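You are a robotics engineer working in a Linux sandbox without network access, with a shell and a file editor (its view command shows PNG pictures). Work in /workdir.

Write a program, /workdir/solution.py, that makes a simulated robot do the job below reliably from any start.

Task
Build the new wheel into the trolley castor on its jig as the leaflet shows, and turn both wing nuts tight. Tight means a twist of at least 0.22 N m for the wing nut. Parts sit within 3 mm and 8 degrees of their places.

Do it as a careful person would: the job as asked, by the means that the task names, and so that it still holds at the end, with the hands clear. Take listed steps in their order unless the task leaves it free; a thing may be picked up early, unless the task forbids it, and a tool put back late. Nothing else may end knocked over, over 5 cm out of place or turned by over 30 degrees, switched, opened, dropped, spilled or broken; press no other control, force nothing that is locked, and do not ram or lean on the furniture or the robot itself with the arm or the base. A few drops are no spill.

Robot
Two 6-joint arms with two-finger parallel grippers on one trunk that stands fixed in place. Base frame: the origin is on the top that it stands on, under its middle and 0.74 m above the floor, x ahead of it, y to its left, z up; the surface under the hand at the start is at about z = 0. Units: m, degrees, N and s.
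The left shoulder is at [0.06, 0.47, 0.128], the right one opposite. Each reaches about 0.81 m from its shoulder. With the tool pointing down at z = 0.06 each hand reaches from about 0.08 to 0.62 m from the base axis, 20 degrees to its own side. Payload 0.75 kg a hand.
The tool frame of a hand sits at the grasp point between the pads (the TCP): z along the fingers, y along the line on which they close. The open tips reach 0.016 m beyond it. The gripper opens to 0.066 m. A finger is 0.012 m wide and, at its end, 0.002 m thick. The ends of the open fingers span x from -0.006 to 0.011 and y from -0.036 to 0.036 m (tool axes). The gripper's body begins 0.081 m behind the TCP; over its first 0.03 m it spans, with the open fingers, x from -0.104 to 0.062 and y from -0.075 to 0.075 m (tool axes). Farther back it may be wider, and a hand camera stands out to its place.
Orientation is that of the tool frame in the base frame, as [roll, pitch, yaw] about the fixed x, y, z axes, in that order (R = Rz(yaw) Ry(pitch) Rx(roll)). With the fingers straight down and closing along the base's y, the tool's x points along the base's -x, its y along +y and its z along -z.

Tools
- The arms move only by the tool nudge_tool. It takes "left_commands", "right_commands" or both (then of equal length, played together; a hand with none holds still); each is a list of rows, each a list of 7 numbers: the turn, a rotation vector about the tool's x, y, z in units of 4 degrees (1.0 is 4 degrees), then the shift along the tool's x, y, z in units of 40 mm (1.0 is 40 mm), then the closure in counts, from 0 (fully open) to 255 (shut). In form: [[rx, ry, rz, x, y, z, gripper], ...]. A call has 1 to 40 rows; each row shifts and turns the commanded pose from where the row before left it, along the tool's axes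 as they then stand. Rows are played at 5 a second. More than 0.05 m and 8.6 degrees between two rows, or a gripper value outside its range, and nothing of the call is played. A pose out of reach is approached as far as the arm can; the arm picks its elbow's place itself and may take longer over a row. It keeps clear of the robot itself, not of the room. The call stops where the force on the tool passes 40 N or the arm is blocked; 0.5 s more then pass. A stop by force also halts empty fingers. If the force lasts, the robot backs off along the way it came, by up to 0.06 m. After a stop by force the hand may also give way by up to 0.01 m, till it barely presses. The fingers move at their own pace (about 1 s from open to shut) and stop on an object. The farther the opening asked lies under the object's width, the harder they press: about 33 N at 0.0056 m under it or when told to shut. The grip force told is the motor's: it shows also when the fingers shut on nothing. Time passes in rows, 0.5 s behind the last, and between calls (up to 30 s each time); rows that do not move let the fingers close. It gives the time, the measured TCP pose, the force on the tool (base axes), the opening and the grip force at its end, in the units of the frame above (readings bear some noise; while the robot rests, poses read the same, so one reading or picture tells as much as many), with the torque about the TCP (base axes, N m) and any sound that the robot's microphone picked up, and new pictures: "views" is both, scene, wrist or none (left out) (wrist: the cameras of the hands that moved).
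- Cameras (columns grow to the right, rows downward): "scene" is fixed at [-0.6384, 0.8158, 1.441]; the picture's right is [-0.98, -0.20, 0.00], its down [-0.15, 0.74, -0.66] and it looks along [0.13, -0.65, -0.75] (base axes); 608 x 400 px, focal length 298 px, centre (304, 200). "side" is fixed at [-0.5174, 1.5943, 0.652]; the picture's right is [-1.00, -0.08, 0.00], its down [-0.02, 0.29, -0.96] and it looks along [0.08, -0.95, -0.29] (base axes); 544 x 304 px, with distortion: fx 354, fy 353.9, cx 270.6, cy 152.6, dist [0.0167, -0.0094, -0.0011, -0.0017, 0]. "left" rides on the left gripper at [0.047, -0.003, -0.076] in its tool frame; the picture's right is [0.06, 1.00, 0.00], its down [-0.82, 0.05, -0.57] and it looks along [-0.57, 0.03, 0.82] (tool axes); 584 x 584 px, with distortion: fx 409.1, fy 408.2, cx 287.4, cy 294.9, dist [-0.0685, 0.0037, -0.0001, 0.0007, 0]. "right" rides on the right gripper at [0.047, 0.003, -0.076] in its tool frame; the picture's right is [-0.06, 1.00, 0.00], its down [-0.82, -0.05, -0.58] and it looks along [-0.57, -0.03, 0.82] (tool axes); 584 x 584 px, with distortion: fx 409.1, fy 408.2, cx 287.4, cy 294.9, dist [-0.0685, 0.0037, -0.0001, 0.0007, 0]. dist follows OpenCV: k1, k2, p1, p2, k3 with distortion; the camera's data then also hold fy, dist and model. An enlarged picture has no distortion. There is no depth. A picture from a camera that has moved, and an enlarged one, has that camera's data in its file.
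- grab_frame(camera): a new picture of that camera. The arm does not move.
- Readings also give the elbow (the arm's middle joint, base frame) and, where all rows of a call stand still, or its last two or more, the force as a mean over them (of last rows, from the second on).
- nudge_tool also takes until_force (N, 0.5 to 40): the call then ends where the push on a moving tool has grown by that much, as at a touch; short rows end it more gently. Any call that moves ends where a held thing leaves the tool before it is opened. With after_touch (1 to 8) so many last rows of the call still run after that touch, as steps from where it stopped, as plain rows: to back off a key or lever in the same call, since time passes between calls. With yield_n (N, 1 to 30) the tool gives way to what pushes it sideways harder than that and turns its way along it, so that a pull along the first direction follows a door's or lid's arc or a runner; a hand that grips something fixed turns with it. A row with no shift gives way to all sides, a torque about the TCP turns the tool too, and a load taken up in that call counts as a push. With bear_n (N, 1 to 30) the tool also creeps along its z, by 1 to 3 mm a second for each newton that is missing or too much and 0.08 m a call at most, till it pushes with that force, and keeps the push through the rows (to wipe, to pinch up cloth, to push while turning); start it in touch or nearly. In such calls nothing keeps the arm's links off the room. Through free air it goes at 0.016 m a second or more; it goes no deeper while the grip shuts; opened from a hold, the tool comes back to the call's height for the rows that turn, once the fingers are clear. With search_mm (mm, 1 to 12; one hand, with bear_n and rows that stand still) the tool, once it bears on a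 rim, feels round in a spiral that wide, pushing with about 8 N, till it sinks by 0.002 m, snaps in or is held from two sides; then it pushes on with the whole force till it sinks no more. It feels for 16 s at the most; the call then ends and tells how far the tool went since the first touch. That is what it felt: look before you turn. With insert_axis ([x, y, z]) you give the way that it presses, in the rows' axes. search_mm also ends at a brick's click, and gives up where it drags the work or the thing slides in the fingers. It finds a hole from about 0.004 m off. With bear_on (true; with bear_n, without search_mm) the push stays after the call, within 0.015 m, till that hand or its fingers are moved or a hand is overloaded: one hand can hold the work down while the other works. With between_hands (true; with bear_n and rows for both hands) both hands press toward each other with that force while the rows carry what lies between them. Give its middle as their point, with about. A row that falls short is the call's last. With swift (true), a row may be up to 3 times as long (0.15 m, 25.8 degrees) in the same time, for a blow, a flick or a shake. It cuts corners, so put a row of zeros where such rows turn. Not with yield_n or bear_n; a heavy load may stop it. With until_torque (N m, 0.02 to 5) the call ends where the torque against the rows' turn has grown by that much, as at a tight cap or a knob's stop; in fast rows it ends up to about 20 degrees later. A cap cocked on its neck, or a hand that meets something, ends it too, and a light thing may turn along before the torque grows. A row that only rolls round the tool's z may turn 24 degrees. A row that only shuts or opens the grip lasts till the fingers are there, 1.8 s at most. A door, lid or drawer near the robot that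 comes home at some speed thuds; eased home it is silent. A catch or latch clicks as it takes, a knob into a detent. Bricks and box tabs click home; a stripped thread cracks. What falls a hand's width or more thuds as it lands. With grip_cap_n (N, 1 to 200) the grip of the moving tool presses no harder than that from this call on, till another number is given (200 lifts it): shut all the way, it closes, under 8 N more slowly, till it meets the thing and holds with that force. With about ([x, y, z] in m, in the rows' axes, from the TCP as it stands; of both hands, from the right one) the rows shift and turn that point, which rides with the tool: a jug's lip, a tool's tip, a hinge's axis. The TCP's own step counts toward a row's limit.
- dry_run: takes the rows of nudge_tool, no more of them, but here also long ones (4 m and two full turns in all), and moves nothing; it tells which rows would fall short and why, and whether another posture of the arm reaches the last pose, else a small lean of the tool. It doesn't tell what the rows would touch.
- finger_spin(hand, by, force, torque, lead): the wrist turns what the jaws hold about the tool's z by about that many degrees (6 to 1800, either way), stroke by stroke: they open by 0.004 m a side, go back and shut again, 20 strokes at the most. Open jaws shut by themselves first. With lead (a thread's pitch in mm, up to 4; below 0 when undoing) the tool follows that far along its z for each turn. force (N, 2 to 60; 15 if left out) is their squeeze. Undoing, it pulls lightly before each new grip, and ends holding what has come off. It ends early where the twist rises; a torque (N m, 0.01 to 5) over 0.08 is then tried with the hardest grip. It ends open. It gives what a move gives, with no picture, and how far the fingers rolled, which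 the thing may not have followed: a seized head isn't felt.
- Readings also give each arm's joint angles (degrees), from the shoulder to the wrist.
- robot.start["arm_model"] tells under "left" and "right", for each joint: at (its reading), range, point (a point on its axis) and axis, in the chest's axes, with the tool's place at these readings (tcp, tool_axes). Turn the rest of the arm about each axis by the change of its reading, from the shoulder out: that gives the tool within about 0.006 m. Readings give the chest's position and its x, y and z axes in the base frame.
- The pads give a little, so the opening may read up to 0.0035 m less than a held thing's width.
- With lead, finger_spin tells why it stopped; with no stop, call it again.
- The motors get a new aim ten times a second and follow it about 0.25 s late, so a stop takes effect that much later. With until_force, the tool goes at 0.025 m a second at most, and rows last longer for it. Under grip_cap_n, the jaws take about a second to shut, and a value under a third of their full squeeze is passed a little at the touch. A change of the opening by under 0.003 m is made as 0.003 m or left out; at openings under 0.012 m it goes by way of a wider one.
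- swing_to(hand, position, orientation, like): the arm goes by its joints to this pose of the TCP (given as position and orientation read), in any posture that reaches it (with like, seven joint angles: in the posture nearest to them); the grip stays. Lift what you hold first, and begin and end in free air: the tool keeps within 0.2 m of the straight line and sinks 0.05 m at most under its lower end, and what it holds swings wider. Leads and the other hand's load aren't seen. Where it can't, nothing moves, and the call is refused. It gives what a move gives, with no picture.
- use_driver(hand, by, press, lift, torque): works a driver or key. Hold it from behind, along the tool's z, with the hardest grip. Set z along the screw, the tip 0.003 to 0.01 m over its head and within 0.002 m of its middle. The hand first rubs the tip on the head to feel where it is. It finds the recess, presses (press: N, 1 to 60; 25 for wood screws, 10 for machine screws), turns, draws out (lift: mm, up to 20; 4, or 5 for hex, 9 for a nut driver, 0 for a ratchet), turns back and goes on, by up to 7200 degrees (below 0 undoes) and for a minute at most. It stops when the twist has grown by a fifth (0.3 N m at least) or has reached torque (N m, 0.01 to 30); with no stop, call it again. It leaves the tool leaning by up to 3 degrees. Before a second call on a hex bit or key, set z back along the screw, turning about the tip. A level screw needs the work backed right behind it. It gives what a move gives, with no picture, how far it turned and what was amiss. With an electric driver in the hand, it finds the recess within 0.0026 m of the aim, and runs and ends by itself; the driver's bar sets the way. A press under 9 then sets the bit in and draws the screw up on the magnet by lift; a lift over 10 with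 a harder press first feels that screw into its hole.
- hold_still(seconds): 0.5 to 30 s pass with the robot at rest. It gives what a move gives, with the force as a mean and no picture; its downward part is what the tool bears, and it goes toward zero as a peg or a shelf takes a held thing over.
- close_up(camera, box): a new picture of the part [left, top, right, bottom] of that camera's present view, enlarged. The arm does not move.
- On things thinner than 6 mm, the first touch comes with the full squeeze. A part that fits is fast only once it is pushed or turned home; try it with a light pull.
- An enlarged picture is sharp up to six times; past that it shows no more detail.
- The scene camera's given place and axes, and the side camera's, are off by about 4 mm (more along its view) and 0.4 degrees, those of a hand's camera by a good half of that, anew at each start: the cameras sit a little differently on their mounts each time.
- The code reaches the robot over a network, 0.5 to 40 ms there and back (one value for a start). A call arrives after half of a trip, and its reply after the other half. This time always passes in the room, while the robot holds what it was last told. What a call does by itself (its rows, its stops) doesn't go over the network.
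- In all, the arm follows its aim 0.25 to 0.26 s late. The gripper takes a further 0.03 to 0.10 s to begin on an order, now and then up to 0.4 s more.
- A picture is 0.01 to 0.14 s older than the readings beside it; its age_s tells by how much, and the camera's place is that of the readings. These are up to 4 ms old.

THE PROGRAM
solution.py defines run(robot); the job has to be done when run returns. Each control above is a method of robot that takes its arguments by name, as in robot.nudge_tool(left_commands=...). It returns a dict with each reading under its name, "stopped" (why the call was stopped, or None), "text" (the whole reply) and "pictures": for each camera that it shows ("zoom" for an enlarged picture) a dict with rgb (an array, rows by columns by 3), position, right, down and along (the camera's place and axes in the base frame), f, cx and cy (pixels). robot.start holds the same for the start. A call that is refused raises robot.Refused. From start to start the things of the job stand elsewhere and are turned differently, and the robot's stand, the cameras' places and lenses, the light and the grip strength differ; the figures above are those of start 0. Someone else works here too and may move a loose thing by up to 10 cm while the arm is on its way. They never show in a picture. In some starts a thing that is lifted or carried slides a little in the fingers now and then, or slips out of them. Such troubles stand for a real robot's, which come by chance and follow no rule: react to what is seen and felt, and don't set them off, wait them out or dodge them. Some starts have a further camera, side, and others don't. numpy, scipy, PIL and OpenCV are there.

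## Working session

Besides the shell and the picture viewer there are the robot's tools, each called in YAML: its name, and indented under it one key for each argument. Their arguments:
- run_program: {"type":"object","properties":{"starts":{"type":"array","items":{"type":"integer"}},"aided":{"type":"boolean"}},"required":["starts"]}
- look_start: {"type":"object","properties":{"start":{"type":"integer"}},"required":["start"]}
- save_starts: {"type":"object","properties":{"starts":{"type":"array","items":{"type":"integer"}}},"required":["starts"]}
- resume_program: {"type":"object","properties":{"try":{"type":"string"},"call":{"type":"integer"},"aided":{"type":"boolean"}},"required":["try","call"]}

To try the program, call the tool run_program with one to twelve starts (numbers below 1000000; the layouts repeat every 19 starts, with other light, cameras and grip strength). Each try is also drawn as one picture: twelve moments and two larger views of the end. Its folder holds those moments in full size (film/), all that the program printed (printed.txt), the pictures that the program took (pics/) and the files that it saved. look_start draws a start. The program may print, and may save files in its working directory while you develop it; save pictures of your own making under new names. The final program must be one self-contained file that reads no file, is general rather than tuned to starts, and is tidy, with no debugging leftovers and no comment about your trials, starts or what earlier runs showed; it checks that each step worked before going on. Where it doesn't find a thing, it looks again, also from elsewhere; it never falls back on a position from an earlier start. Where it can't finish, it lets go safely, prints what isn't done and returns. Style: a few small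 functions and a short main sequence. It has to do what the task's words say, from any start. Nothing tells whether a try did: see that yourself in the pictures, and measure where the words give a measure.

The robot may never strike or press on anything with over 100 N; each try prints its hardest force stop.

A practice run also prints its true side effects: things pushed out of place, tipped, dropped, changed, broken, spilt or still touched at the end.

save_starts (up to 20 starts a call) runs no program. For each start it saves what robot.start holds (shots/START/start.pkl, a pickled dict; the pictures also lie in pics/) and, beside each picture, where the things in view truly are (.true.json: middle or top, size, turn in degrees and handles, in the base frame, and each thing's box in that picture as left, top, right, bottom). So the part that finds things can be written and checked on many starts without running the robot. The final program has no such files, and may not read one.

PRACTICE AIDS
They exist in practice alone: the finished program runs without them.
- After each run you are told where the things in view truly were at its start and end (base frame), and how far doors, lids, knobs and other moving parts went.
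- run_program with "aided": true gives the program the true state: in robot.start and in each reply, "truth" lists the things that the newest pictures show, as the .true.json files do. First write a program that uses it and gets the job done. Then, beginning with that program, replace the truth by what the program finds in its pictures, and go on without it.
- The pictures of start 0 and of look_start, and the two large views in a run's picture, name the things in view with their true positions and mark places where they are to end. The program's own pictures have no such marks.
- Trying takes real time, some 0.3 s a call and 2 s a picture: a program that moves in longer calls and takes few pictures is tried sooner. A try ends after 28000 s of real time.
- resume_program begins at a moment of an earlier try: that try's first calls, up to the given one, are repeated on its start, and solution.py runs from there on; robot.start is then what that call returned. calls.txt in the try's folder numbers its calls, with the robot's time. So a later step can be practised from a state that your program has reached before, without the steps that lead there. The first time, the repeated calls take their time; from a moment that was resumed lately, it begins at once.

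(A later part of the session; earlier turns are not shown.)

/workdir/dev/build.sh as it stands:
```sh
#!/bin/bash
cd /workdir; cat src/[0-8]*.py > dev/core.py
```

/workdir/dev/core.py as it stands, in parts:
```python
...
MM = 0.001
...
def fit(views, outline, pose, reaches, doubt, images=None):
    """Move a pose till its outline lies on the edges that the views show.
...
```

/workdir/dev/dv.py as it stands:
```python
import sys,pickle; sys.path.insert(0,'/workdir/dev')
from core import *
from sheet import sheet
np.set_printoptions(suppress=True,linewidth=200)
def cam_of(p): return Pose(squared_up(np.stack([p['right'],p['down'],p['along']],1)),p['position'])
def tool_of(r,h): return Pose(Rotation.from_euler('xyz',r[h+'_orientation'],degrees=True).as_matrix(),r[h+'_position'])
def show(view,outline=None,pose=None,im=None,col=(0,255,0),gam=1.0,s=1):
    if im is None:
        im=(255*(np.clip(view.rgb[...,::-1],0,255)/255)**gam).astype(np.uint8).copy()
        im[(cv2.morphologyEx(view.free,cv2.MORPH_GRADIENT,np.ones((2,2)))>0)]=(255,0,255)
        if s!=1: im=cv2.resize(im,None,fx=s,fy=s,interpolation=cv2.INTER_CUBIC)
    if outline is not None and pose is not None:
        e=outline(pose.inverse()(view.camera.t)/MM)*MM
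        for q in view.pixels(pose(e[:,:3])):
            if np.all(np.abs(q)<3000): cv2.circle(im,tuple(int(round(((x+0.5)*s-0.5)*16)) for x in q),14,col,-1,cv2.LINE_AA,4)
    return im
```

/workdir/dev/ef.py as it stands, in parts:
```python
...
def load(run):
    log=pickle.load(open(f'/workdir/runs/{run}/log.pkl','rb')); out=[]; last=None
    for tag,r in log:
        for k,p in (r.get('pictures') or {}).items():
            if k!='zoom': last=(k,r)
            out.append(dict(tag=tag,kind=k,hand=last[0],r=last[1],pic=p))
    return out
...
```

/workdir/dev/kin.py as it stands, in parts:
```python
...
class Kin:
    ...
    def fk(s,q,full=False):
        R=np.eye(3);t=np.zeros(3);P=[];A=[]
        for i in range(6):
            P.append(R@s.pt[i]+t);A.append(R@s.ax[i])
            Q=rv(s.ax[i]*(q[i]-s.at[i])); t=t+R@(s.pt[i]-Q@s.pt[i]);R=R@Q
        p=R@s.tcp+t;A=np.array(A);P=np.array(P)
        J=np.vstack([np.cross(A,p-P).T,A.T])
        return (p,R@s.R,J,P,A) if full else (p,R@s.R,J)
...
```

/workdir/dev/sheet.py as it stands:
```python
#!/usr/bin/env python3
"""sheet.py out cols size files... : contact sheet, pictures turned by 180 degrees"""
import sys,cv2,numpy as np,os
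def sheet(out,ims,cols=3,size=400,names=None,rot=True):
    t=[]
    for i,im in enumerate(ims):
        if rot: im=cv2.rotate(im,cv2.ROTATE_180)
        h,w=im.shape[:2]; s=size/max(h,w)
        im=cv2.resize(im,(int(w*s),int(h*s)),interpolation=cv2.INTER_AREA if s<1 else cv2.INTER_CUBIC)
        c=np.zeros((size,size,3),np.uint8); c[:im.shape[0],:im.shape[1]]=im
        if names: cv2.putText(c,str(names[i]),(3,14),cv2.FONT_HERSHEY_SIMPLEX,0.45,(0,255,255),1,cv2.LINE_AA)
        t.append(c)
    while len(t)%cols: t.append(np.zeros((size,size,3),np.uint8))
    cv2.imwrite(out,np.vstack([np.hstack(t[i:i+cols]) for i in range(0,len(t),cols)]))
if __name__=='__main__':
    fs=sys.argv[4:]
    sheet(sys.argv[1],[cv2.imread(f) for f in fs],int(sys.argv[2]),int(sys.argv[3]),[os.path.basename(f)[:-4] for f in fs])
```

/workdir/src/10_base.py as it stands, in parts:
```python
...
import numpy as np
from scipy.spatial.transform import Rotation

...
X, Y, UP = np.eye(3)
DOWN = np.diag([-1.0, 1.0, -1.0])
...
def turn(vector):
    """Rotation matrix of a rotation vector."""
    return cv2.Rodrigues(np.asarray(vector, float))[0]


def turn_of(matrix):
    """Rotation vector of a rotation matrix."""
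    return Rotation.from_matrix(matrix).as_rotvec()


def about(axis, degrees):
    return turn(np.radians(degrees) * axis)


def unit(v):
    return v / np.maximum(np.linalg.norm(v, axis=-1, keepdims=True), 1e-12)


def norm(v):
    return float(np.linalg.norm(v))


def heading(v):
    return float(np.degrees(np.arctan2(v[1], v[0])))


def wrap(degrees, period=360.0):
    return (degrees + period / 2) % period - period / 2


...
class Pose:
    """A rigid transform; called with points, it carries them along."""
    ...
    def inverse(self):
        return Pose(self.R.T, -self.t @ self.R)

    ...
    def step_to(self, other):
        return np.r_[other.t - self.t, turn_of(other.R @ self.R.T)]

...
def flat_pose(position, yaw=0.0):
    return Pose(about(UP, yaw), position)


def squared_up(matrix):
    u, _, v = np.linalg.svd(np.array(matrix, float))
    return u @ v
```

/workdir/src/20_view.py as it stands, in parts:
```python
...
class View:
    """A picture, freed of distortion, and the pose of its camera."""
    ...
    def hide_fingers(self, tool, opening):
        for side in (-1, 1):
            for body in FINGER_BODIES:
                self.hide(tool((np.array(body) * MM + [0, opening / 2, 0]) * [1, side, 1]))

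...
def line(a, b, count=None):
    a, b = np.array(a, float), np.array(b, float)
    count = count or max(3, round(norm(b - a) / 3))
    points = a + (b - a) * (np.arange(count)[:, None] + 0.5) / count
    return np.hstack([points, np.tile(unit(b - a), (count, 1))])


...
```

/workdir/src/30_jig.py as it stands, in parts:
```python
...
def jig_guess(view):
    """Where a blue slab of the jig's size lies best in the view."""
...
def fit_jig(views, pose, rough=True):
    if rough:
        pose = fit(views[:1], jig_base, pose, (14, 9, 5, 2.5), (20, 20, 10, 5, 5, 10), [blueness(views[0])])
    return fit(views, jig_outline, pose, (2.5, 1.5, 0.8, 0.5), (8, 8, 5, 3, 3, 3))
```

View /workdir/pics/a.png

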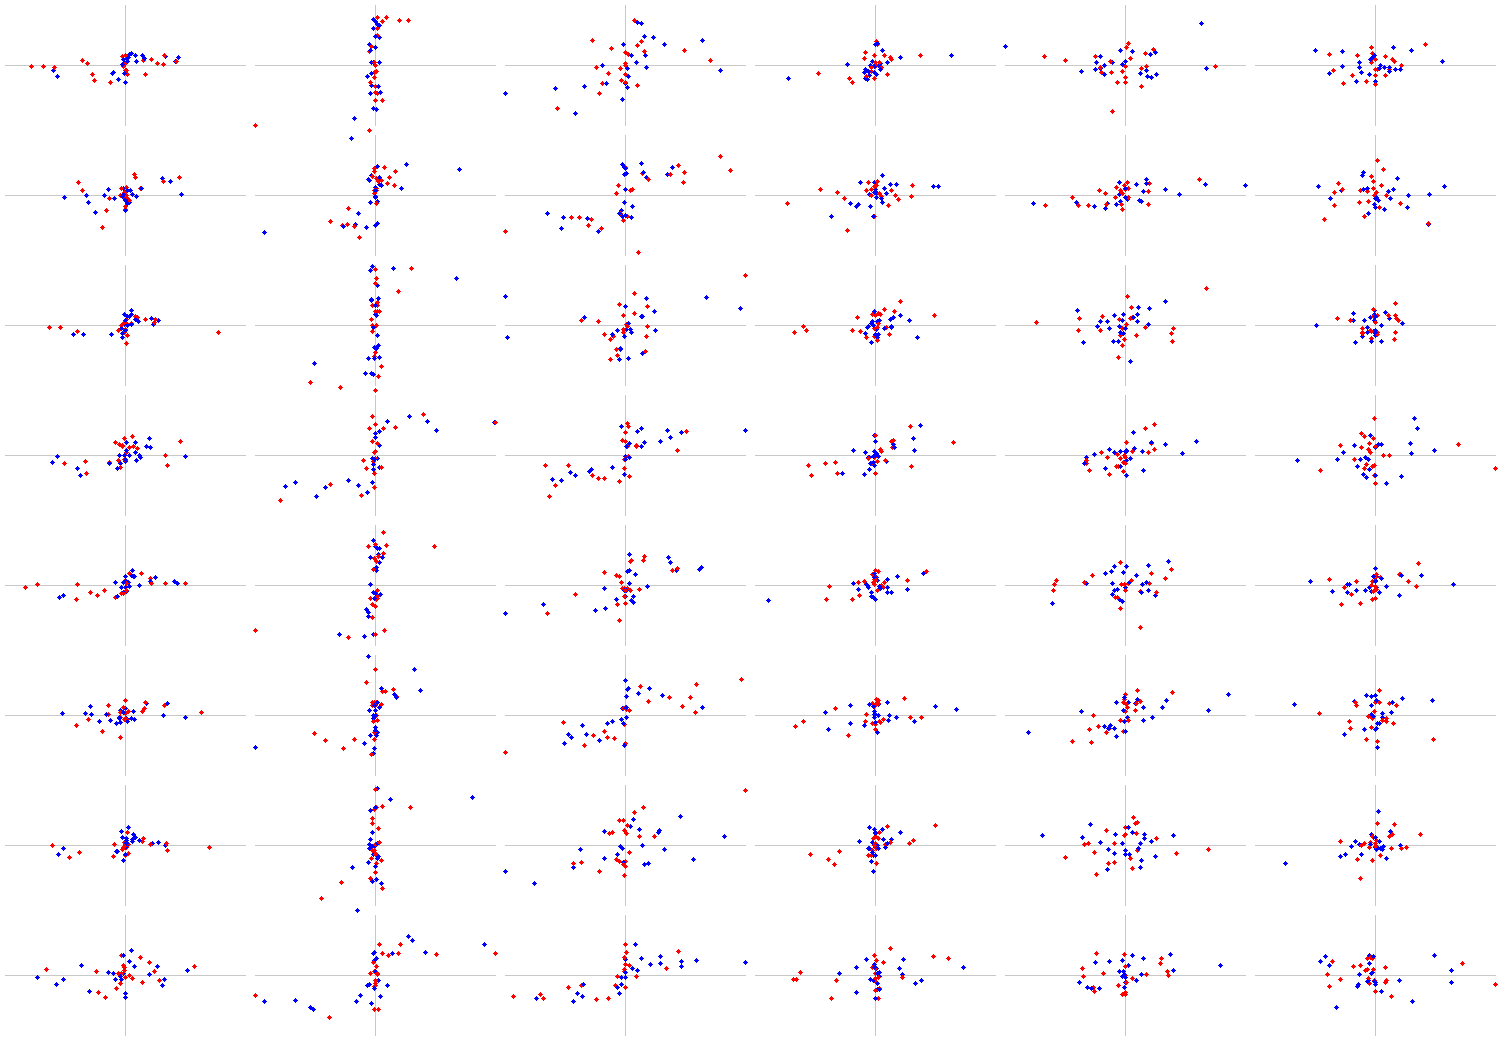

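```bash
cd /workdir/dev; cat > t11.py <<'EOF'
from dv import *
from kin import Kin
D=pickle.load(open('calib.pkl','rb'))
for n,((run,h),L) in enumerate(D.items()):
    s=int(run.split('start')[1]);st=pickle.load(open(f'../shots/{s}/start.pkl','rb'));k=Kin(st,h)
    M=tool_of(L[0]['r'],h).inverse()@L[0]['readcam']
    rep=[L[i] for i in(1,4,6,8,10,12,14)];o=[]
    tip=np.array([0,0,0.016])
    def fromq(l):
        p,R,_=k.fk(np.radians(l['r'][h+'_joint angles'])[k.use]);return Pose(R,p)
    for name,f in(('tcp',lambda l:tool_of(l['r'],h)),('cam',lambda l:l['readcam']@M.inverse()),('joints',fromq)):
        e=np.array([(f(l)@M@l['readcam'].inverse()@l['jig'])([0,0,0.05]) for l in rep]);o.append(f'{name} {(e.std(0)/MM).round(2)}')
    d=np.array([tool_of(l['r'],h).step_to(fromq(l)) for l in L]);c=np.array([tool_of(l['r'],h).step_to(l['readcam']@M.inverse()) for l in L])
    print(s,h[0],*o,'| fk-tcp',(d[:,:3].mean(0)/MM).round(2),(d[:,:3].std(0)/MM).round(2),np.degrees(d[:,3:].std(0)).round(2),'cam-tcp',(c[:,:3].std(0)/MM).round(2),np.degrees(c[:,3:].std(0)).round(2))
EOF
python3 t11.py
```

```text
2 l tcp [0.11 0.24 0.14] cam [0.09 0.21 0.21] joints [0.26 0.39 0.29] | fk-tcp [-0.11 -0.16 -0.01] [0.26 0.22 0.25] [0.06 0.03 0.06] cam-tcp [0.18 0.15 0.14] [0.03 0.04 0.04]
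2 r tcp [0.29 0.18 0.1 ] cam [0.3  0.19 0.13] joints [0.45 0.17 0.27] | fk-tcp [-0.03  0.02 -0.06] [0.27 0.17 0.3 ] [0.05 0.04 0.04] cam-tcp [0.14 0.13 0.13] [0.05 0.05 0.03]
9 l tcp [0.3  0.1  0.13] cam [0.29 0.08 0.13] joints [0.36 0.2  0.23] | fk-tcp [-0.02  0.1   0.04] [0.24 0.18 0.21] [0.04 0.03 0.04] cam-tcp [0.1  0.11 0.13] [0.04 0.05 0.04]
9 r tcp [0.14 0.05 0.06] cam [0.15 0.11 0.12] joints [0.28 0.33 0.26] | fk-tcp [-0.04  0.23  0.09] [0.31 0.24 0.32] [0.05 0.04 0.05] cam-tcp [0.15 0.18 0.16] [0.03 0.03 0.03]
13 l tcp [0.62 0.22 0.21] cam [0.5  0.24 0.15] joints [0.62 0.25 0.33] | fk-tcp [-0.02 -0.05  0.18] [0.18 0.16 0.31] [0.05 0.04 0.05] cam-tcp [0.23 0.17 0.13] [0.05 0.06 0.03]
13 r tcp [0.15 0.27 0.09] cam [0.24 0.27 0.12] joints [0.16 0.25 0.3 ] | fk-tcp [ 0.13 -0.02  0.25] [0.24 0.19 0.26] [0.05 0.05 0.07] cam-tcp [0.18 0.16 0.2 ] [0.05 0.05 0.04]
```

```bash
cd /workdir; cat > src/40_arm.py <<'EOF'
# ---------------------------------------------------------------- the arms

OPENING = 66.0 * MM
PAD = np.array([2.0, 0.0, 12.0]) * MM     # the middle of the pads' ends, in the tool frame
FINGER_END = 15.7 * MM


class Trouble(Exception):
    """A step did not work."""


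def finger_outline(opening):
    """The edges of both fingers, each with the finger on the same hand of its tangent."""
    edges = [((8.4, 0, 15.7), (-2.0, 0, 15.7), 8), ((-2.0, 0, 15.7), (-18.6, 4.6, -30), 24),
             ((13.0, 13.1, -10), (7.9, 2.1, 15.7), 20)]
    rows = []
    for side in (-1, 1):
        for a, b, count in edges:
            ends = [(np.array(end) + [0, opening / MM / 2, 0]) * [1, side, 1] for end in (a, b)]
            rows.append(line(*ends[::side], count + 2)[1:-1])
    return lambda eye: np.vstack(rows)


def picture_camera(picture):
    axes = np.stack([picture["right"], picture["down"], picture["along"]], 1)
    return Pose(squared_up(axes), picture["position"])


class Arm:
    """One arm. Its poses are true ones: the joints' offsets and friction are allowed for here."""

    JOINTS = [0, 1, 3, 4, 5, 6]

    def __init__(self, robot, name):
        self.robot, self.name = robot, name
        start = robot.start
        model, chest = start["arm_model"][name], np.array(start["chest position"])
        self.home_angles = np.radians(model["at"])[self.JOINTS]
        self.limits = np.radians(model["range"])[self.JOINTS]
        self.points = np.array(model["point"])[self.JOINTS] + chest
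        self.axes = unit(np.array(model["axis"])[self.JOINTS])
        self.home = Pose(squared_up(np.transpose(model["tool_axes"])), model["tcp"] + chest)
        self.shoulder = self.points[1]
        self.side = np.sign(self.shoulder[1])
        self.offsets = np.zeros(6)      # true joint angles less read ones
        self.lag = np.zeros(6)          # commanded joint angles less read ones
        self.closure = 0.0
        self.read(start)
        self.mount = self.tool.inverse() @ picture_camera(start["pictures"][name])

    # kinematics

    def chain(self, angles):
        """The tool's pose and its Jacobian."""
        R, t, points, axes = np.eye(3), np.zeros(3), [], []
        for point, axis, angle in zip(self.points, self.axes, angles - self.home_angles):
            points.append(R @ point + t)
            axes.append(R @ axis)
            R = R @ turn(axis * angle)
            t = points[-1] - R @ point
        pose = Pose(R, t) @ self.home
        return pose, np.vstack([np.cross(axes, pose.t - points).T, np.transpose(axes)])

    def solve(self, pose, angles):
        """The joint angles near the given ones for a pose, and by how much they miss it."""
        for _ in range(30):
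            reached, jacobian = self.chain(angles)
            miss = reached.step_to(pose)
            if norm(miss) < 1e-5:
                break
            step = np.linalg.solve(jacobian.T @ jacobian + 1e-5 * np.eye(6), jacobian.T @ miss)
            angles = angles + step * min(1, 0.4 / np.abs(step).max())
        return angles, norm(miss)

    def posture(self, pose):
        """The read joint angles for a true pose, or None where it is not well within reach."""
        outward = pose.t - 0.2 * pose.axis - self.shoulder
        if norm(outward) > 0.598:
            return None
        angles = np.radians([-self.side * heading(outward), 10, 80, 0, 85, 0])
        across = self.chain(angles)[0].R.T @ pose.R[:, 0]
        angles[5] = np.radians(heading(across)) * np.sign(self.axes[5] @ self.home.axis)
        angles, miss = self.solve(pose, angles)
        angles = np.radians(wrap(np.degrees(angles - self.offsets)))
        margin = np.radians([5, 4, 10, 70, 4, 4])
        inside = np.all(angles > self.limits[:, 0] + margin) and np.all(angles < self.limits[:, 1] - margin)
        return angles if miss < 1e-3 and inside and angles[4] > 0.25 else None

    def read(self, reply):
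        self.reply = reply
        rotation = Rotation.from_euler("xyz", reply[f"{self.name}_orientation"], degrees=True).as_matrix()
        angles = np.radians(reply[f"{self.name}_joint angles"])[self.JOINTS]
        self.angles = self.solve(Pose(rotation, reply[f"{self.name}_position"]), angles)[0]
        self.opening = reply[f"{self.name}_grip_width"]
        self.force = np.array(reply[f"{self.name}_contact_force"])

    @property
    def tool(self):
        return self.chain(self.angles + self.offsets)[0]

    # motion

    def play(self, angles):
        """How far each joint's command has to lead for the joint to move at all."""
        reach = norm((self.chain(angles)[0].t - self.shoulder)[:2])
        return np.radians([0.08, 1.35 * reach, 0.28, 0.08, 0.08, 0.03])

    def follow(self, path, **options):
        """Lead the joints through these read angles, a row for each."""
        before, lag = self.angles, self.lag
        command, rows = self.chain(before + lag)[0], []
        for angles in path:
            play = self.play(angles)
            lag = np.clip(lag + 20 * (angles - before), -play, play)
            target = self.chain(angles + lag)[0]
            step = command.inverse() @ target
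            rows.append([*(np.degrees(turn_of(step.R)) / 4), *(step.t / 0.04), self.closure])
            before, command = angles, target
        origin = self.angles
        self.send(rows, **options)
        moved = self.angles - origin
        lag = np.clip(before + lag - self.angles, -play, play)
        self.lag = np.where((np.abs(moved) > play + 0.003) & (len(path) < 3), np.sign(moved) * play, lag)

    def send(self, rows, **options):
        rows = [[float(value) for value in row] for row in rows]
        self.read(self.robot.nudge_tool(**{f"{self.name}_commands": rows}, views="none", **options))

    def glide(self, pose, pace=30 * MM, **options):
        """Go straight to a pose, by `pace` a row at the most. Tells whether nothing stopped the arm."""
        goal, start = self.posture(pose), self.tool
        if goal is None:
            raise Trouble(f"the {self.name} arm cannot reach {pose.t.round(3)}")
        origin, swing = self.angles, np.degrees(np.abs(goal - self.angles))
        count = max(norm(pose.t - start.t) / pace, (swing[0] + swing[5]) / 6.0, swing[1:5].sum() / 12.0, swing[3:5].sum() / 6)
        if count > 3:
            shares = np.linspace(0, 1, int(np.ceil(count * 1.3)) + 2)[1:]
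            shares = shares - 0.3 * np.sin(2 * np.pi * shares) / (2 * np.pi)
        else:
            shares = np.linspace(0, 1, int(np.ceil(count + 1e-6)) + 1)[1:]
        path = []
        for share in shares:
            between = origin + share * (goal - origin) + self.offsets
            target = Pose(self.chain(between)[0].R, start.t + share * (pose.t - start.t))
            path.append(self.solve(target, between)[0] - self.offsets)
        for first in range(0, len(path), 40):
            self.follow(path[first:first + 40], **options)
            if self.reply["stopped"]:
                return False
        return True

    def settle(self, pose, point=PAD, across=0.3 * MM, along=0.8 * MM, rounds=8):
        """Bring a point of the tool to its place in a pose, with the light joints where they suffice."""
        allowed = np.array([across, across, along] + [np.radians(0.9)] * 3)
        for _ in range(rounds):
            tool, jacobian = self.chain(self.angles + self.offsets)
            miss = np.r_[pose(point) - tool(point), tool.step_to(pose)[3:]]
            if np.all(np.abs(miss) < allowed):
                return True
            jacobian[:3] += np.cross(jacobian[3:].T, tool.R @ point).T
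            weights = np.array([4, 4, 1, 1, 1, 1]) / allowed
            for joints in ([0, 3, 4, 5], [0, 2, 3, 4, 5], range(6)):
                step = np.zeros(6)
                step[joints] = np.linalg.lstsq(weights[:, None] * jacobian[:, joints], weights * miss, rcond=None)[0]
                if np.all(np.abs(miss - jacobian @ step) < 0.7 * allowed):
                    break
            self.follow([self.angles + step * min(1, 0.05 / np.abs(step).max())])
        return False

    def grip(self, opening, **options):
        self.closure = float(np.clip(255 * (1 - opening / OPENING), 0, 255))
        self.send([[0] * 6 + [self.closure]], **options)

    # sight

    def view_of(self, picture):
        view = View(picture, self.tool @ self.mount)
        view.hide_fingers(self.tool, self.opening)
        return view

    def look(self):
        return self.view_of(self.robot.grab_frame(camera=self.name)["pictures"][self.name])

    def look_closely(self, point, width):
        """An enlarged picture of what lies within `width` round a point."""
        lens = self.robot.start["pictures"][self.name]
        local = (self.tool @ self.mount).inverse()(point)
        flat, size = local[:2] / local[2], min(lens["rgb"].shape[:2])
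        middle = flat * (1 + lens["dist"][0] * (flat @ flat)) * lens["f"] + [lens["cx"], lens["cy"]]
        half = int(np.clip(width * lens["f"] / local[2], size / 6, size - 2) / 2)
        column, row = (int(value) for value in np.clip(middle, half, size - 1 - half))
        box = [column - half, row - half, column + half, row + half]
        return self.view_of(self.robot.close_up(camera=self.name, box=box)["pictures"]["zoom"])

    def find_mount(self):
        """Correct the camera's place on the hand by where it sees the fingers."""
        view = View(self.robot.grab_frame(camera=self.name)["pictures"][self.name], self.mount)
        darkness = -np.log(view.rgb.max(2) + 25) / 2
        fingers = fit([view], finger_outline(self.opening), Pose(), (6, 4, 2, 1, 0.5, 0.4), (3, 3, 3, .01, .01, .01), [darkness])
        if fingers.support > 0.6:
            self.mount = fingers.inverse() @ self.mount
        return fingers.support > 0.6


EOF
cat > src/50_calib.py <<'EOF'
# ---------------------------------------------------------------- getting one's bearings

SAFE = 0.135        # the height of the tool on its ways


def hand_axes(yaw, pitch=0.0, roll=0.0):
    """Fingers down, with the camera looking toward `yaw`; a positive pitch makes it look steeper."""
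    return about(UP, yaw) @ about(Y, pitch) @ about(X, roll) @ DOWN


def viewpoint(arm, point, distance, axes, slant=23.0):
    """The tool's pose from which its camera sees a point at a distance, `slant` off the fingers' line."""
    return Pose(axes, point - axes @ (arm.mount.t + distance * about(Y, -slant)[:, 2]))


def outward(arm, point):
    return heading(point - arm.shoulder)


def travel(arm, pose):
    """Go to a pose over the top of everything."""
    here = arm.tool
    stops = [pose]
    if norm((pose.t - here.t)[:2]) > 12 * MM or norm(here.step_to(pose)[3:]) > 0.2:
        stops = [lifted(arm, here), lifted(arm, pose), pose]
    for stop in stops:
        if (stop is pose or norm(stop.t - arm.tool.t) > 4 * MM and norm(stop.t - pose.t) > MM) and not arm.glide(stop):
            raise Trouble(f"the {arm.name} arm was stopped: {arm.reply['stopped']}")


def lifted(arm, pose):
    """The pose at the safe height, drawn in toward the shoulder as far as that takes."""
    inward = unit((arm.shoulder - pose.t) * [1, 1, 0])
    for step in range(0, 60, 4):
        above = pose.moved(UP * max(SAFE - pose.t[2], 0) + inward * step * MM)
        if arm.posture(above) is not None:
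            break
    return above


def park(arm):
    place = np.array([0.22, arm.side * 0.40, 0.19])
    travel(arm, Pose(hand_axes(0, 10), place))


def sight_jig(arm, guess=None):
    """The jig's pose as this arm's camera sees it now, or None."""
    view = arm.look()
    guesses = [guess] if guess else []
    rough = jig_guess(view)
    if rough:
        guesses += [rough, flat_pose(rough.t, rough.yaw + 180)]
    best = None
    for pose in guesses:
        pose = fit_jig([view], pose)
        if pose.seen > 90 and pose.support > (best.support if best else 0.72):
            best = pose
        if best and best.support > 0.85:
            break
    return best


def adjust(arms, sightings, jig):
    """Fit the joints' offsets, the cameras' mounts and the jig's place to all sightings of the jig."""
    doubt = np.r_[np.radians([1.5, 1, 1, 4, 2, 3]), [0.25 * MM] * 3, np.radians([0.2] * 3)]

    def unpack(values):
        bodies = {}
        for arm, own in zip(arms, values[3:].reshape(-1, 12) * doubt):
            bodies[arm] = own[:6], Pose(t=PAD + own[6:9]) @ Pose(turn(own[9:])) @ Pose(t=-PAD) @ arm.first_mount
        return flat_pose(jig.t * [1, 1, 0] + [values[0] * MM, values[1] * MM, 0], jig.yaw + values[2]), bodies

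    def misses(values):
        place, bodies = unpack(values)
        rows = [values[3:]]
        for arm, angles, seen, weight in sightings:
            offsets, mount = bodies[arm]
            rows.append(weight @ place.step_to(arm.chain(angles + offsets)[0] @ mount @ seen))
        return np.concatenate(rows)

    values = least_squares(misses, np.zeros(3 + 12 * len(arms))).x
    jig, bodies = unpack(least_squares(misses, values, loss="soft_l1", f_scale=2).x)
    for arm in arms:
        arm.offsets, arm.mount = bodies[arm]
    return jig


def get_bearings(arms):
    """Find the jig, and learn from several views of it where each arm truly is."""
    noise = np.diag(np.r_[[0.25 * MM] * 3, np.radians([0.08] * 3)] ** 2)
    sightings, jig = [], None

    def note(arm, guess):
        pose = sight_jig(arm, guess)
        if pose is None:
            return guess
        spread = np.linalg.inv(pose.information + np.eye(6)) + noise
        weight = np.linalg.cholesky(np.linalg.inv(spread)).T
        sightings.append((arm, arm.angles, (arm.tool @ arm.mount).inverse() @ pose, weight))
        return adjust(arms, sightings, guess or pose)

    for arm in arms:
        park(arm)
        if not arm.find_mount():
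            travel(arm, arm.tool.moved([0.08, 0, 0]))
            arm.find_mount()
        arm.first_mount = arm.mount
    for arm in arms:
        for y in (0.03, 0.14, -0.06):
            if jig is None:
                spot = np.array([0.24, arm.side * y, 0.02])
                pose = viewpoint(arm, spot, 0.30, hand_axes(outward(arm, spot)), 27)
                if arm.posture(pose) is not None:
                    travel(arm, pose)
                    jig = note(arm, None)
        for yaw, pitch, roll in ((0, 0, 0), (-60, 5, 0), (0, 0, 15), (60, 5, 0), (130, 5, 0), (0, 0, -15), (0, -10, 0)):
            if jig is not None:
                spot = jig([0, 0, 0.02])
                axes = hand_axes(outward(arm, spot) - arm.side * yaw, pitch, roll)
                pose = viewpoint(arm, spot, 0.235, axes)
                inward = unit((arm.shoulder - spot) * [1, 1, 0])
                options = [pose.moved(inward * step) for step in (0, 0.03, 0.06)]
                for pose in [pose for pose in options if arm.posture(pose) is not None][:1]:
                    travel(arm, pose)
                    jig = note(arm, jig)
        park(arm)
    if jig is None:
        raise Trouble("the jig was not found")
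    return jig


EOF
sed -i 's/^from scipy.spatial.transform import Rotation/from scipy.optimize import least_squares\nfrom scipy.spatial.transform import Rotation/' src/10_base.py
dev/build.sh; cd dev; cat > t12.py <<'EOF'
from dv import *
class Fake:
    def __init__(s,st): s.start=st
    def grab_frame(s,camera): return s.start
for s in (2,9,13,0,5,17):
    st=pickle.load(open(f'../shots/{s}/start.pkl','rb'))
    for h in('left','right'):
        a=Arm(Fake(st),h);m=a.mount;ok=a.find_mount();print(s,h,ok,((a.mount.t-m.t)/MM).round(2),(a.mount.t/MM).round(1),np.degrees(a.posture(a.tool)-a.angles).round(2))
import time;t=time.time()
for yaw in(0,90,150,-100,-170): print(yaw,a.posture(Pose(hand_axes(yaw),[0.25,-0.1,0.1])))
print(time.time()-t)
EOF
python3 t12.py
```

```text
2 left True [-3.9   3.13 -1.08] [ 44.1  -0.8 -76.8] [ 0. -0.  0. -0. -0. -0.]
2 right True [-2.11  1.46  1.41] [ 44.9   4.4 -74.6] [ 0. -0.  0. -0. -0. -0.]
9 left True [ 0.52  1.4  -3.17] [ 48.6  -2.9 -78.9] [ 0. -0.  0. -0. -0.  0.]
9 right True [-3.88  0.17  2.11] [ 43.2   3.1 -74. ] [ 0. -0.  0.  0. -0.  0.]
13 left True [ 0.17  1.69 -4.93] [ 48.   -2.3 -80.6] [-0. -0.  0. -0. -0. -0.]
13 right True [-1.54 -1.5  -1.87] [ 45.4   1.6 -77.7] [ 0. -0.  0. -0. -0. -0.]
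0 left True [-4.68  0.33  1.83] [ 43.   -3.8 -73.8] [ 0. -0.  0. -0. -0. -0.]
0 right True [ 2.1  -0.08 -2.86] [ 49.5   2.9 -78.7] [ 0. -0.  0. -0. -0. -0.]
5 left True [-1.99  2.39  3.95] [ 46.2  -1.5 -71.6] [ 0. -0.  0.  0. -0.  0.]
5 right True [-1.78  0.72  5.17] [ 45.    3.5 -70.7] [ 0. -0.  0. -0. -0. -0.]
17 left True [-0.96  1.68  5.45] [ 47.1  -2.3 -70.3] [ 0. -0.  0. -0. -0. -0.]
17 right True [-3.63 -3.77  3.52] [ 43.4  -1.1 -72.7] [-0. -0.  0.  0. -0.  0.]
0 [1.09665676 0.25801615 1.66405699 0.00087848 1.21997131 1.09562699]
90 [ 1.09693153  0.25802115  1.66404976 -0.00032477  1.22029318 -0.47448095]
150 [ 1.0969845   0.25778121  1.66440396 -0.00077792  1.21946567 -1.52146941]
-100 [1.09668686 0.25763604 1.66461807 0.00039764 1.21860061 2.84115146]
-170 [ 1.0969098   0.25764009  1.6646122  -0.00057914  1.2188619  -2.21974398]
0.008634090423583984
```

```bash
cd /workdir; ls; ls src dev runs; cat dev/build.sh; wc -l src/*
```

```text
dev
pics
runs
shots
solution.py
src
start0
dev:
build.sh
calib.pkl
core.py
dv.py
ef.py
jigposes.pkl
kin.py
lib0.py
sheet.py
t1.py
t10.py
t11.py
t12.py
t2.py
t3.py
t4.py
t5.py
t6.py
t7.py
t8.py
t9.py

runs:
002_start0
003_start0
004_start0
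005_start13
005_start2
005_start9
006_start2
006_start28

src:
10_base.py
20_view.py
30_jig.py
40_arm.py
50_calib.py
#!/bin/bash
cd /workdir; cat src/[0-8]*.py > dev/core.py
   94 src/10_base.py
  178 src/20_view.py
   47 src/30_jig.py
  204 src/40_arm.py
  131 src/50_calib.py
  654 total
```

```bash
cd /workdir; cat src/10_base.py src/20_view.py
```

```text
import cv2
import numpy as np
from scipy.optimize import least_squares
from scipy.spatial.transform import Rotation

MM = 0.001
X, Y, UP = np.eye(3)
DOWN = np.diag([-1.0, 1.0, -1.0])


# ---------------------------------------------------------------- geometry

def turn(vector):
    """Rotation matrix of a rotation vector."""
    return cv2.Rodrigues(np.asarray(vector, float))[0]


def turn_of(matrix):
    """Rotation vector of a rotation matrix."""
    return Rotation.from_matrix(matrix).as_rotvec()


def about(axis, degrees):
    return turn(np.radians(degrees) * axis)


def unit(v):
    return v / np.maximum(np.linalg.norm(v, axis=-1, keepdims=True), 1e-12)


def norm(v):
    return float(np.linalg.norm(v))


def heading(v):
    return float(np.degrees(np.arctan2(v[1], v[0])))


def wrap(degrees, period=360.0):
    return (degrees + period / 2) % period - period / 2


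def align(a, b):
    """The least rotation that takes direction a to direction b."""
    axis = np.cross(a, b)
    return turn(unit(axis) * np.arctan2(norm(axis), a @ b))


class Pose:
    """A rigid transform; called with points, it carries them along."""

    def __init__(self, R=np.eye(3), t=(0, 0, 0)):
        self.R, self.t = np.array(R, float), np.array(t, float)

    def __call__(self, points):
        return np.asarray(points) @ self.R.T + self.t

    def __matmul__(self, other):
        return Pose(self.R @ other.R, self(other.t))

    def inverse(self):
        return Pose(self.R.T, -self.t @ self.R)

    def moved(self, shift):
        return Pose(self.R, self.t + shift)

    def nudged(self, step):
        return Pose(turn(step[3:]) @ self.R, self.t + step[:3])

    def step_to(self, other):
        return np.r_[other.t - self.t, turn_of(other.R @ self.R.T)]

    @property
    def axis(self):
        return self.R[:, 2]

    @property
    def yaw(self):
        return heading(self.R[:, 0])

    @property
    def tilt(self):
        return float(np.degrees(np.arccos(np.clip(self.R[2, 2], -1, 1))))


def flat_pose(position, yaw=0.0):
    return Pose(about(UP, yaw), position)


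def squared_up(matrix):
    u, _, v = np.linalg.svd(np.array(matrix, float))
    return u @ v


# ---------------------------------------------------------------- pictures

# Two convex bodies that cover a finger and its carriage (mm, tool axes, y from the pad outward).
FINGER_BODIES = (
    [(9.5, 0, 15.7), (-0.9, 0, 15.7), (9.5, 2, 15.7), (-25, 6, -50), (22, 30, -50), (22, 1, -50)],
    [(32, 2, -50), (32, 50, -50), (20, 2, -62), (20, 50, -62), (0, 3, -50)])


class View:
    """A picture, freed of distortion, and the pose of its camera."""

    def __init__(self, picture, camera):
        rgb = picture["rgb"]
        self.camera = camera
        self.focal = np.array([picture["f"], picture.get("fy", picture["f"])])
        self.centre = np.array([picture["cx"], picture["cy"]], float)
        if "dist" in picture:
            K = np.array([[self.focal[0], 0, self.centre[0]], [0, self.focal[1], self.centre[1]], [0, 0, 1]])
            rgb = cv2.undistort(rgb, K, np.array(picture["dist"], float))
        self.rgb = cv2.GaussianBlur(rgb.astype(np.float32), (0, 0), 0.8)
        self.tone = np.sqrt(self.rgb / max(np.percentile(self.rgb, 80), 40) + 0.03)
        self.free = np.zeros(rgb.shape[:2], np.uint8)
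        self.free[3:-3, 3:-3] = 1

    def pixels(self, points):
        local = (np.asarray(points) - self.camera.t) @ self.camera.R
        return local[..., :2] / np.maximum(local[..., 2:], 0.005) * self.focal + self.centre

    def rays(self, pixels):
        flat = (np.asarray(pixels, float) - self.centre) / self.focal
        return np.concatenate([flat, np.ones(flat.shape[:-1] + (1,))], -1) @ self.camera.R.T

    def on_plane(self, pixels, z):
        rays = self.rays(pixels)
        return self.camera.t + rays * (z - self.camera.t[2]) / np.minimum(rays[..., 2:], -1e-3)

    def scale(self, point):
        """Pixels per metre at a point."""
        return self.focal[0] / max((point - self.camera.t) @ self.camera.axis, 0.02)

    def hide(self, points, margin=1.0 * MM):
        """Leave out what the convex body round these points covers."""
        hull = cv2.convexHull(np.clip(self.pixels(points), -2e4, 2e4).round().astype(np.int32))
        cv2.fillConvexPoly(self.free, hull, 0)
        cv2.polylines(self.free, [hull], True, 0, int(2 * margin * self.scale(points[0])) + 2)

    def hide_fingers(self, tool, opening):
        for side in (-1, 1):
            for body in FINGER_BODIES:
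                self.hide(tool((np.array(body) * MM + [0, opening / 2, 0]) * [1, side, 1]))

    def sample(self, image, pixels):
        pixels = np.asarray(pixels, np.float32)
        return cv2.remap(image, pixels[..., 0], pixels[..., 1], cv2.INTER_LINEAR)

    def shows(self, points):
        return self.sample(self.free, self.pixels(points).reshape(-1, 1, 2))[:, 0] > 0

    def tint(self, a, b):
        """Per pixel, by how much colour channel a outweighs channel b."""
        return (self.rgb[..., a] - self.rgb[..., b]) / (self.rgb[..., a] + self.rgb[..., b] + 12)


def plan_grid(centre, half, step):
    """Points of a level square round a centre: rows go along x, columns along y."""
    ticks = np.arange(-round(half / step), round(half / step) + 1) * step
    return np.stack(np.meshgrid(ticks, ticks, [0.0], indexing="ij"), -1)[:, :, 0] + centre


# ---------------------------------------------------------------- outlines and their fit
# An outline is a function of the eye's place in a thing's own frame. It returns the edges seen
# from there as rows of point and tangent, in mm.

def line(a, b, count=None):
    a, b = np.array(a, float), np.array(b, float)
    count = count or max(3, round(norm(b - a) / 3))
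    points = a + (b - a) * (np.arange(count)[:, None] + 0.5) / count
    return np.hstack([points, np.tile(unit(b - a), (count, 1))])


def circle(radius, z, x=0.0, count=None, facing=None, span=360.0):
    """A level circle, or that arc of it which faces a direction."""
    count = count or int(np.clip(radius * 4, 20, 72) * span / 360)
    angles = np.radians((np.arange(count) + 0.5) / count * span - span / 2 + (0 if facing is None else heading(facing)))
    c, s, zero = np.cos(angles), np.sin(angles), np.zeros(count)
    return np.stack([x + radius * c, radius * s, z + zero, -s, c, zero], 1)


def flanks(radius, low, high, eye, x=0.0, count=6):
    """The two lines along which an upright cylinder's wall turns out of sight."""
    to_eye = eye[:2] - [x, 0]
    spread = np.degrees(np.arccos(min(radius / norm(to_eye), 0.9)))
    feet = [radius * about(UP, heading(to_eye) + side * spread)[:, 0] + [x, 0, 0] for side in (-1, 1)]
    return np.vstack([line(foot + low * UP, foot + high * UP, count) for foot in feet])


def slab(corners, low, high, eye):
    """The level part of the silhouette of an upright prism; its corners go anticlockwise."""
    edges = []
    for a, b in zip(corners, np.roll(corners, -1, 0)):
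        faces_eye = (b[1] - a[1]) * (eye[0] - a[0]) - (b[0] - a[0]) * (eye[1] - a[1]) > 0
        z = low if faces_eye else high
        edges.append(line([*a, z], [*b, z])[1:-1])
    return np.vstack(edges)


def rectangle(x0, x1, half_width):
    return np.array([(x0, -half_width), (x1, -half_width), (x1, half_width), (x0, half_width)], float)


def edge_offsets(view, pixels, normals, reach, image=None):
    """Along each normal: where the best edge lies, and how strong it is.

    With an image of one channel, only edges count at which that channel falls along the normal.
    """
    steps = np.arange(-np.ceil(reach) - 2, np.ceil(reach) + 2.1, 0.5)
    scan = pixels[:, None] + steps[:, None] * normals[:, None]
    across = normals[:, None, ::-1] * [1.2, -1.2]
    profile = sum(view.sample(view.tone if image is None else image, scan + k * across) for k in (-1, 0, 1)) / 3
    slope = profile[:, :-4] - profile[:, 4:]
    if image is None:
        slope = np.linalg.norm(slope, axis=2)
    before, middle, after = slope[:, :-2], slope[:, 1:-1], slope[:, 2:]
    steps = steps[3:-3]
    peaks = (middle >= before) & (middle > after) & (view.sample(view.free, scan[:, 3:-3]) > 0)
    merit = np.where(peaks, np.sqrt(np.maximum(middle, 0)) * (1 - 0.6 * (steps / (reach + 1)) ** 2), 0)
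    best = np.arange(len(pixels)), merit.argmax(1)
    bend = np.minimum(before[best] - 2 * middle[best] + after[best], -1e-6)
    return steps[best[1]] + 0.25 * (before[best] - after[best]) / bend, middle[best] * (merit[best] > 0)


def match_edges(view, outline, pose, reach, image=None):
    """The outline's points in sight, their normals in the picture, and the edges found there."""
    edges = outline(pose.inverse()(view.camera.t) / MM) * MM
    edges = edges[view.shows(pose(edges[:, :3]))]
    if len(edges) == 0:
        return np.zeros((0, 3)), np.zeros((0, 2)), np.zeros((0, 2)), np.zeros(0), np.zeros(0)
    pixels = view.pixels(pose(edges[:, :3]))
    normals = unit(view.pixels(pose(edges[:, :3] + 0.1 * edges[:, 3:])) - pixels)[:, ::-1] * [-1, 1]
    offsets, strength = edge_offsets(view, pixels, normals, reach, image)
    return edges[:, :3], normals, pixels + offsets[:, None] * normals, offsets, strength


def fit(views, outline, pose, reaches, doubt, images=None):
    """Move a pose till its outline lies on the edges that the views show.

    reaches: how far to look for edges in each round (mm). doubt: how far off the given pose may
    be, as three shifts (mm) and three turns (degrees). The result also carries `support`, the
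    share of the outline in sight that lies on an edge, and `seen`, the number of such points.
    """
    first, prior = pose, np.diag(1 / (np.array(doubt) * ([MM] * 3 + [np.pi / 180] * 3)) ** 2)
    for reach in reaches:
        spans = [max(reach * MM * view.scale(pose.t), 1.5) for view in views]
        matches = [match_edges(view, outline, pose, span, images and images[i])
                   for i, (view, span) in enumerate(zip(views, spans))]
        for _ in range(4):
            hessian, gradient = prior.copy(), prior @ pose.step_to(first)
            for view, span, (points, normals, found, _, strength) in zip(views, spans, matches):
                placed = pose(points)
                miss = ((found - view.pixels(placed)) * normals).sum(1)
                by_shift = np.stack([((view.pixels(placed + 1e-5 * axis) - view.pixels(placed)) * normals).sum(1)
                                     for axis in np.eye(3)], 1) / 1e-5
                jacobian = np.hstack([by_shift, np.cross(placed - pose.t, by_shift)])
                width = max(span / 3, 0.5)
                weight = np.clip(strength / 0.06 - 0.3, 0, 1) / (1 + (miss / width) ** 2) / (2 * width) ** 2
                hessian += jacobian.T @ (weight[:, None] * jacobian)
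                gradient += jacobian.T @ (weight * miss)
            pose = pose.nudged(np.linalg.solve(hessian, gradient))
    hits = []
    for i, view in enumerate(views):
        near = max(0.2 * MM * view.scale(pose.t), 0.8)
        _, _, _, offsets, strength = match_edges(view, outline, pose, 2 * near, images and images[i])
        hits += list((np.abs(offsets) < near) & (strength > 0.03))
    pose.seen, pose.support = int(np.sum(hits)), float(np.sum(hits) / max(len(hits), 12))
    pose.information = hessian - prior
    return pose
```

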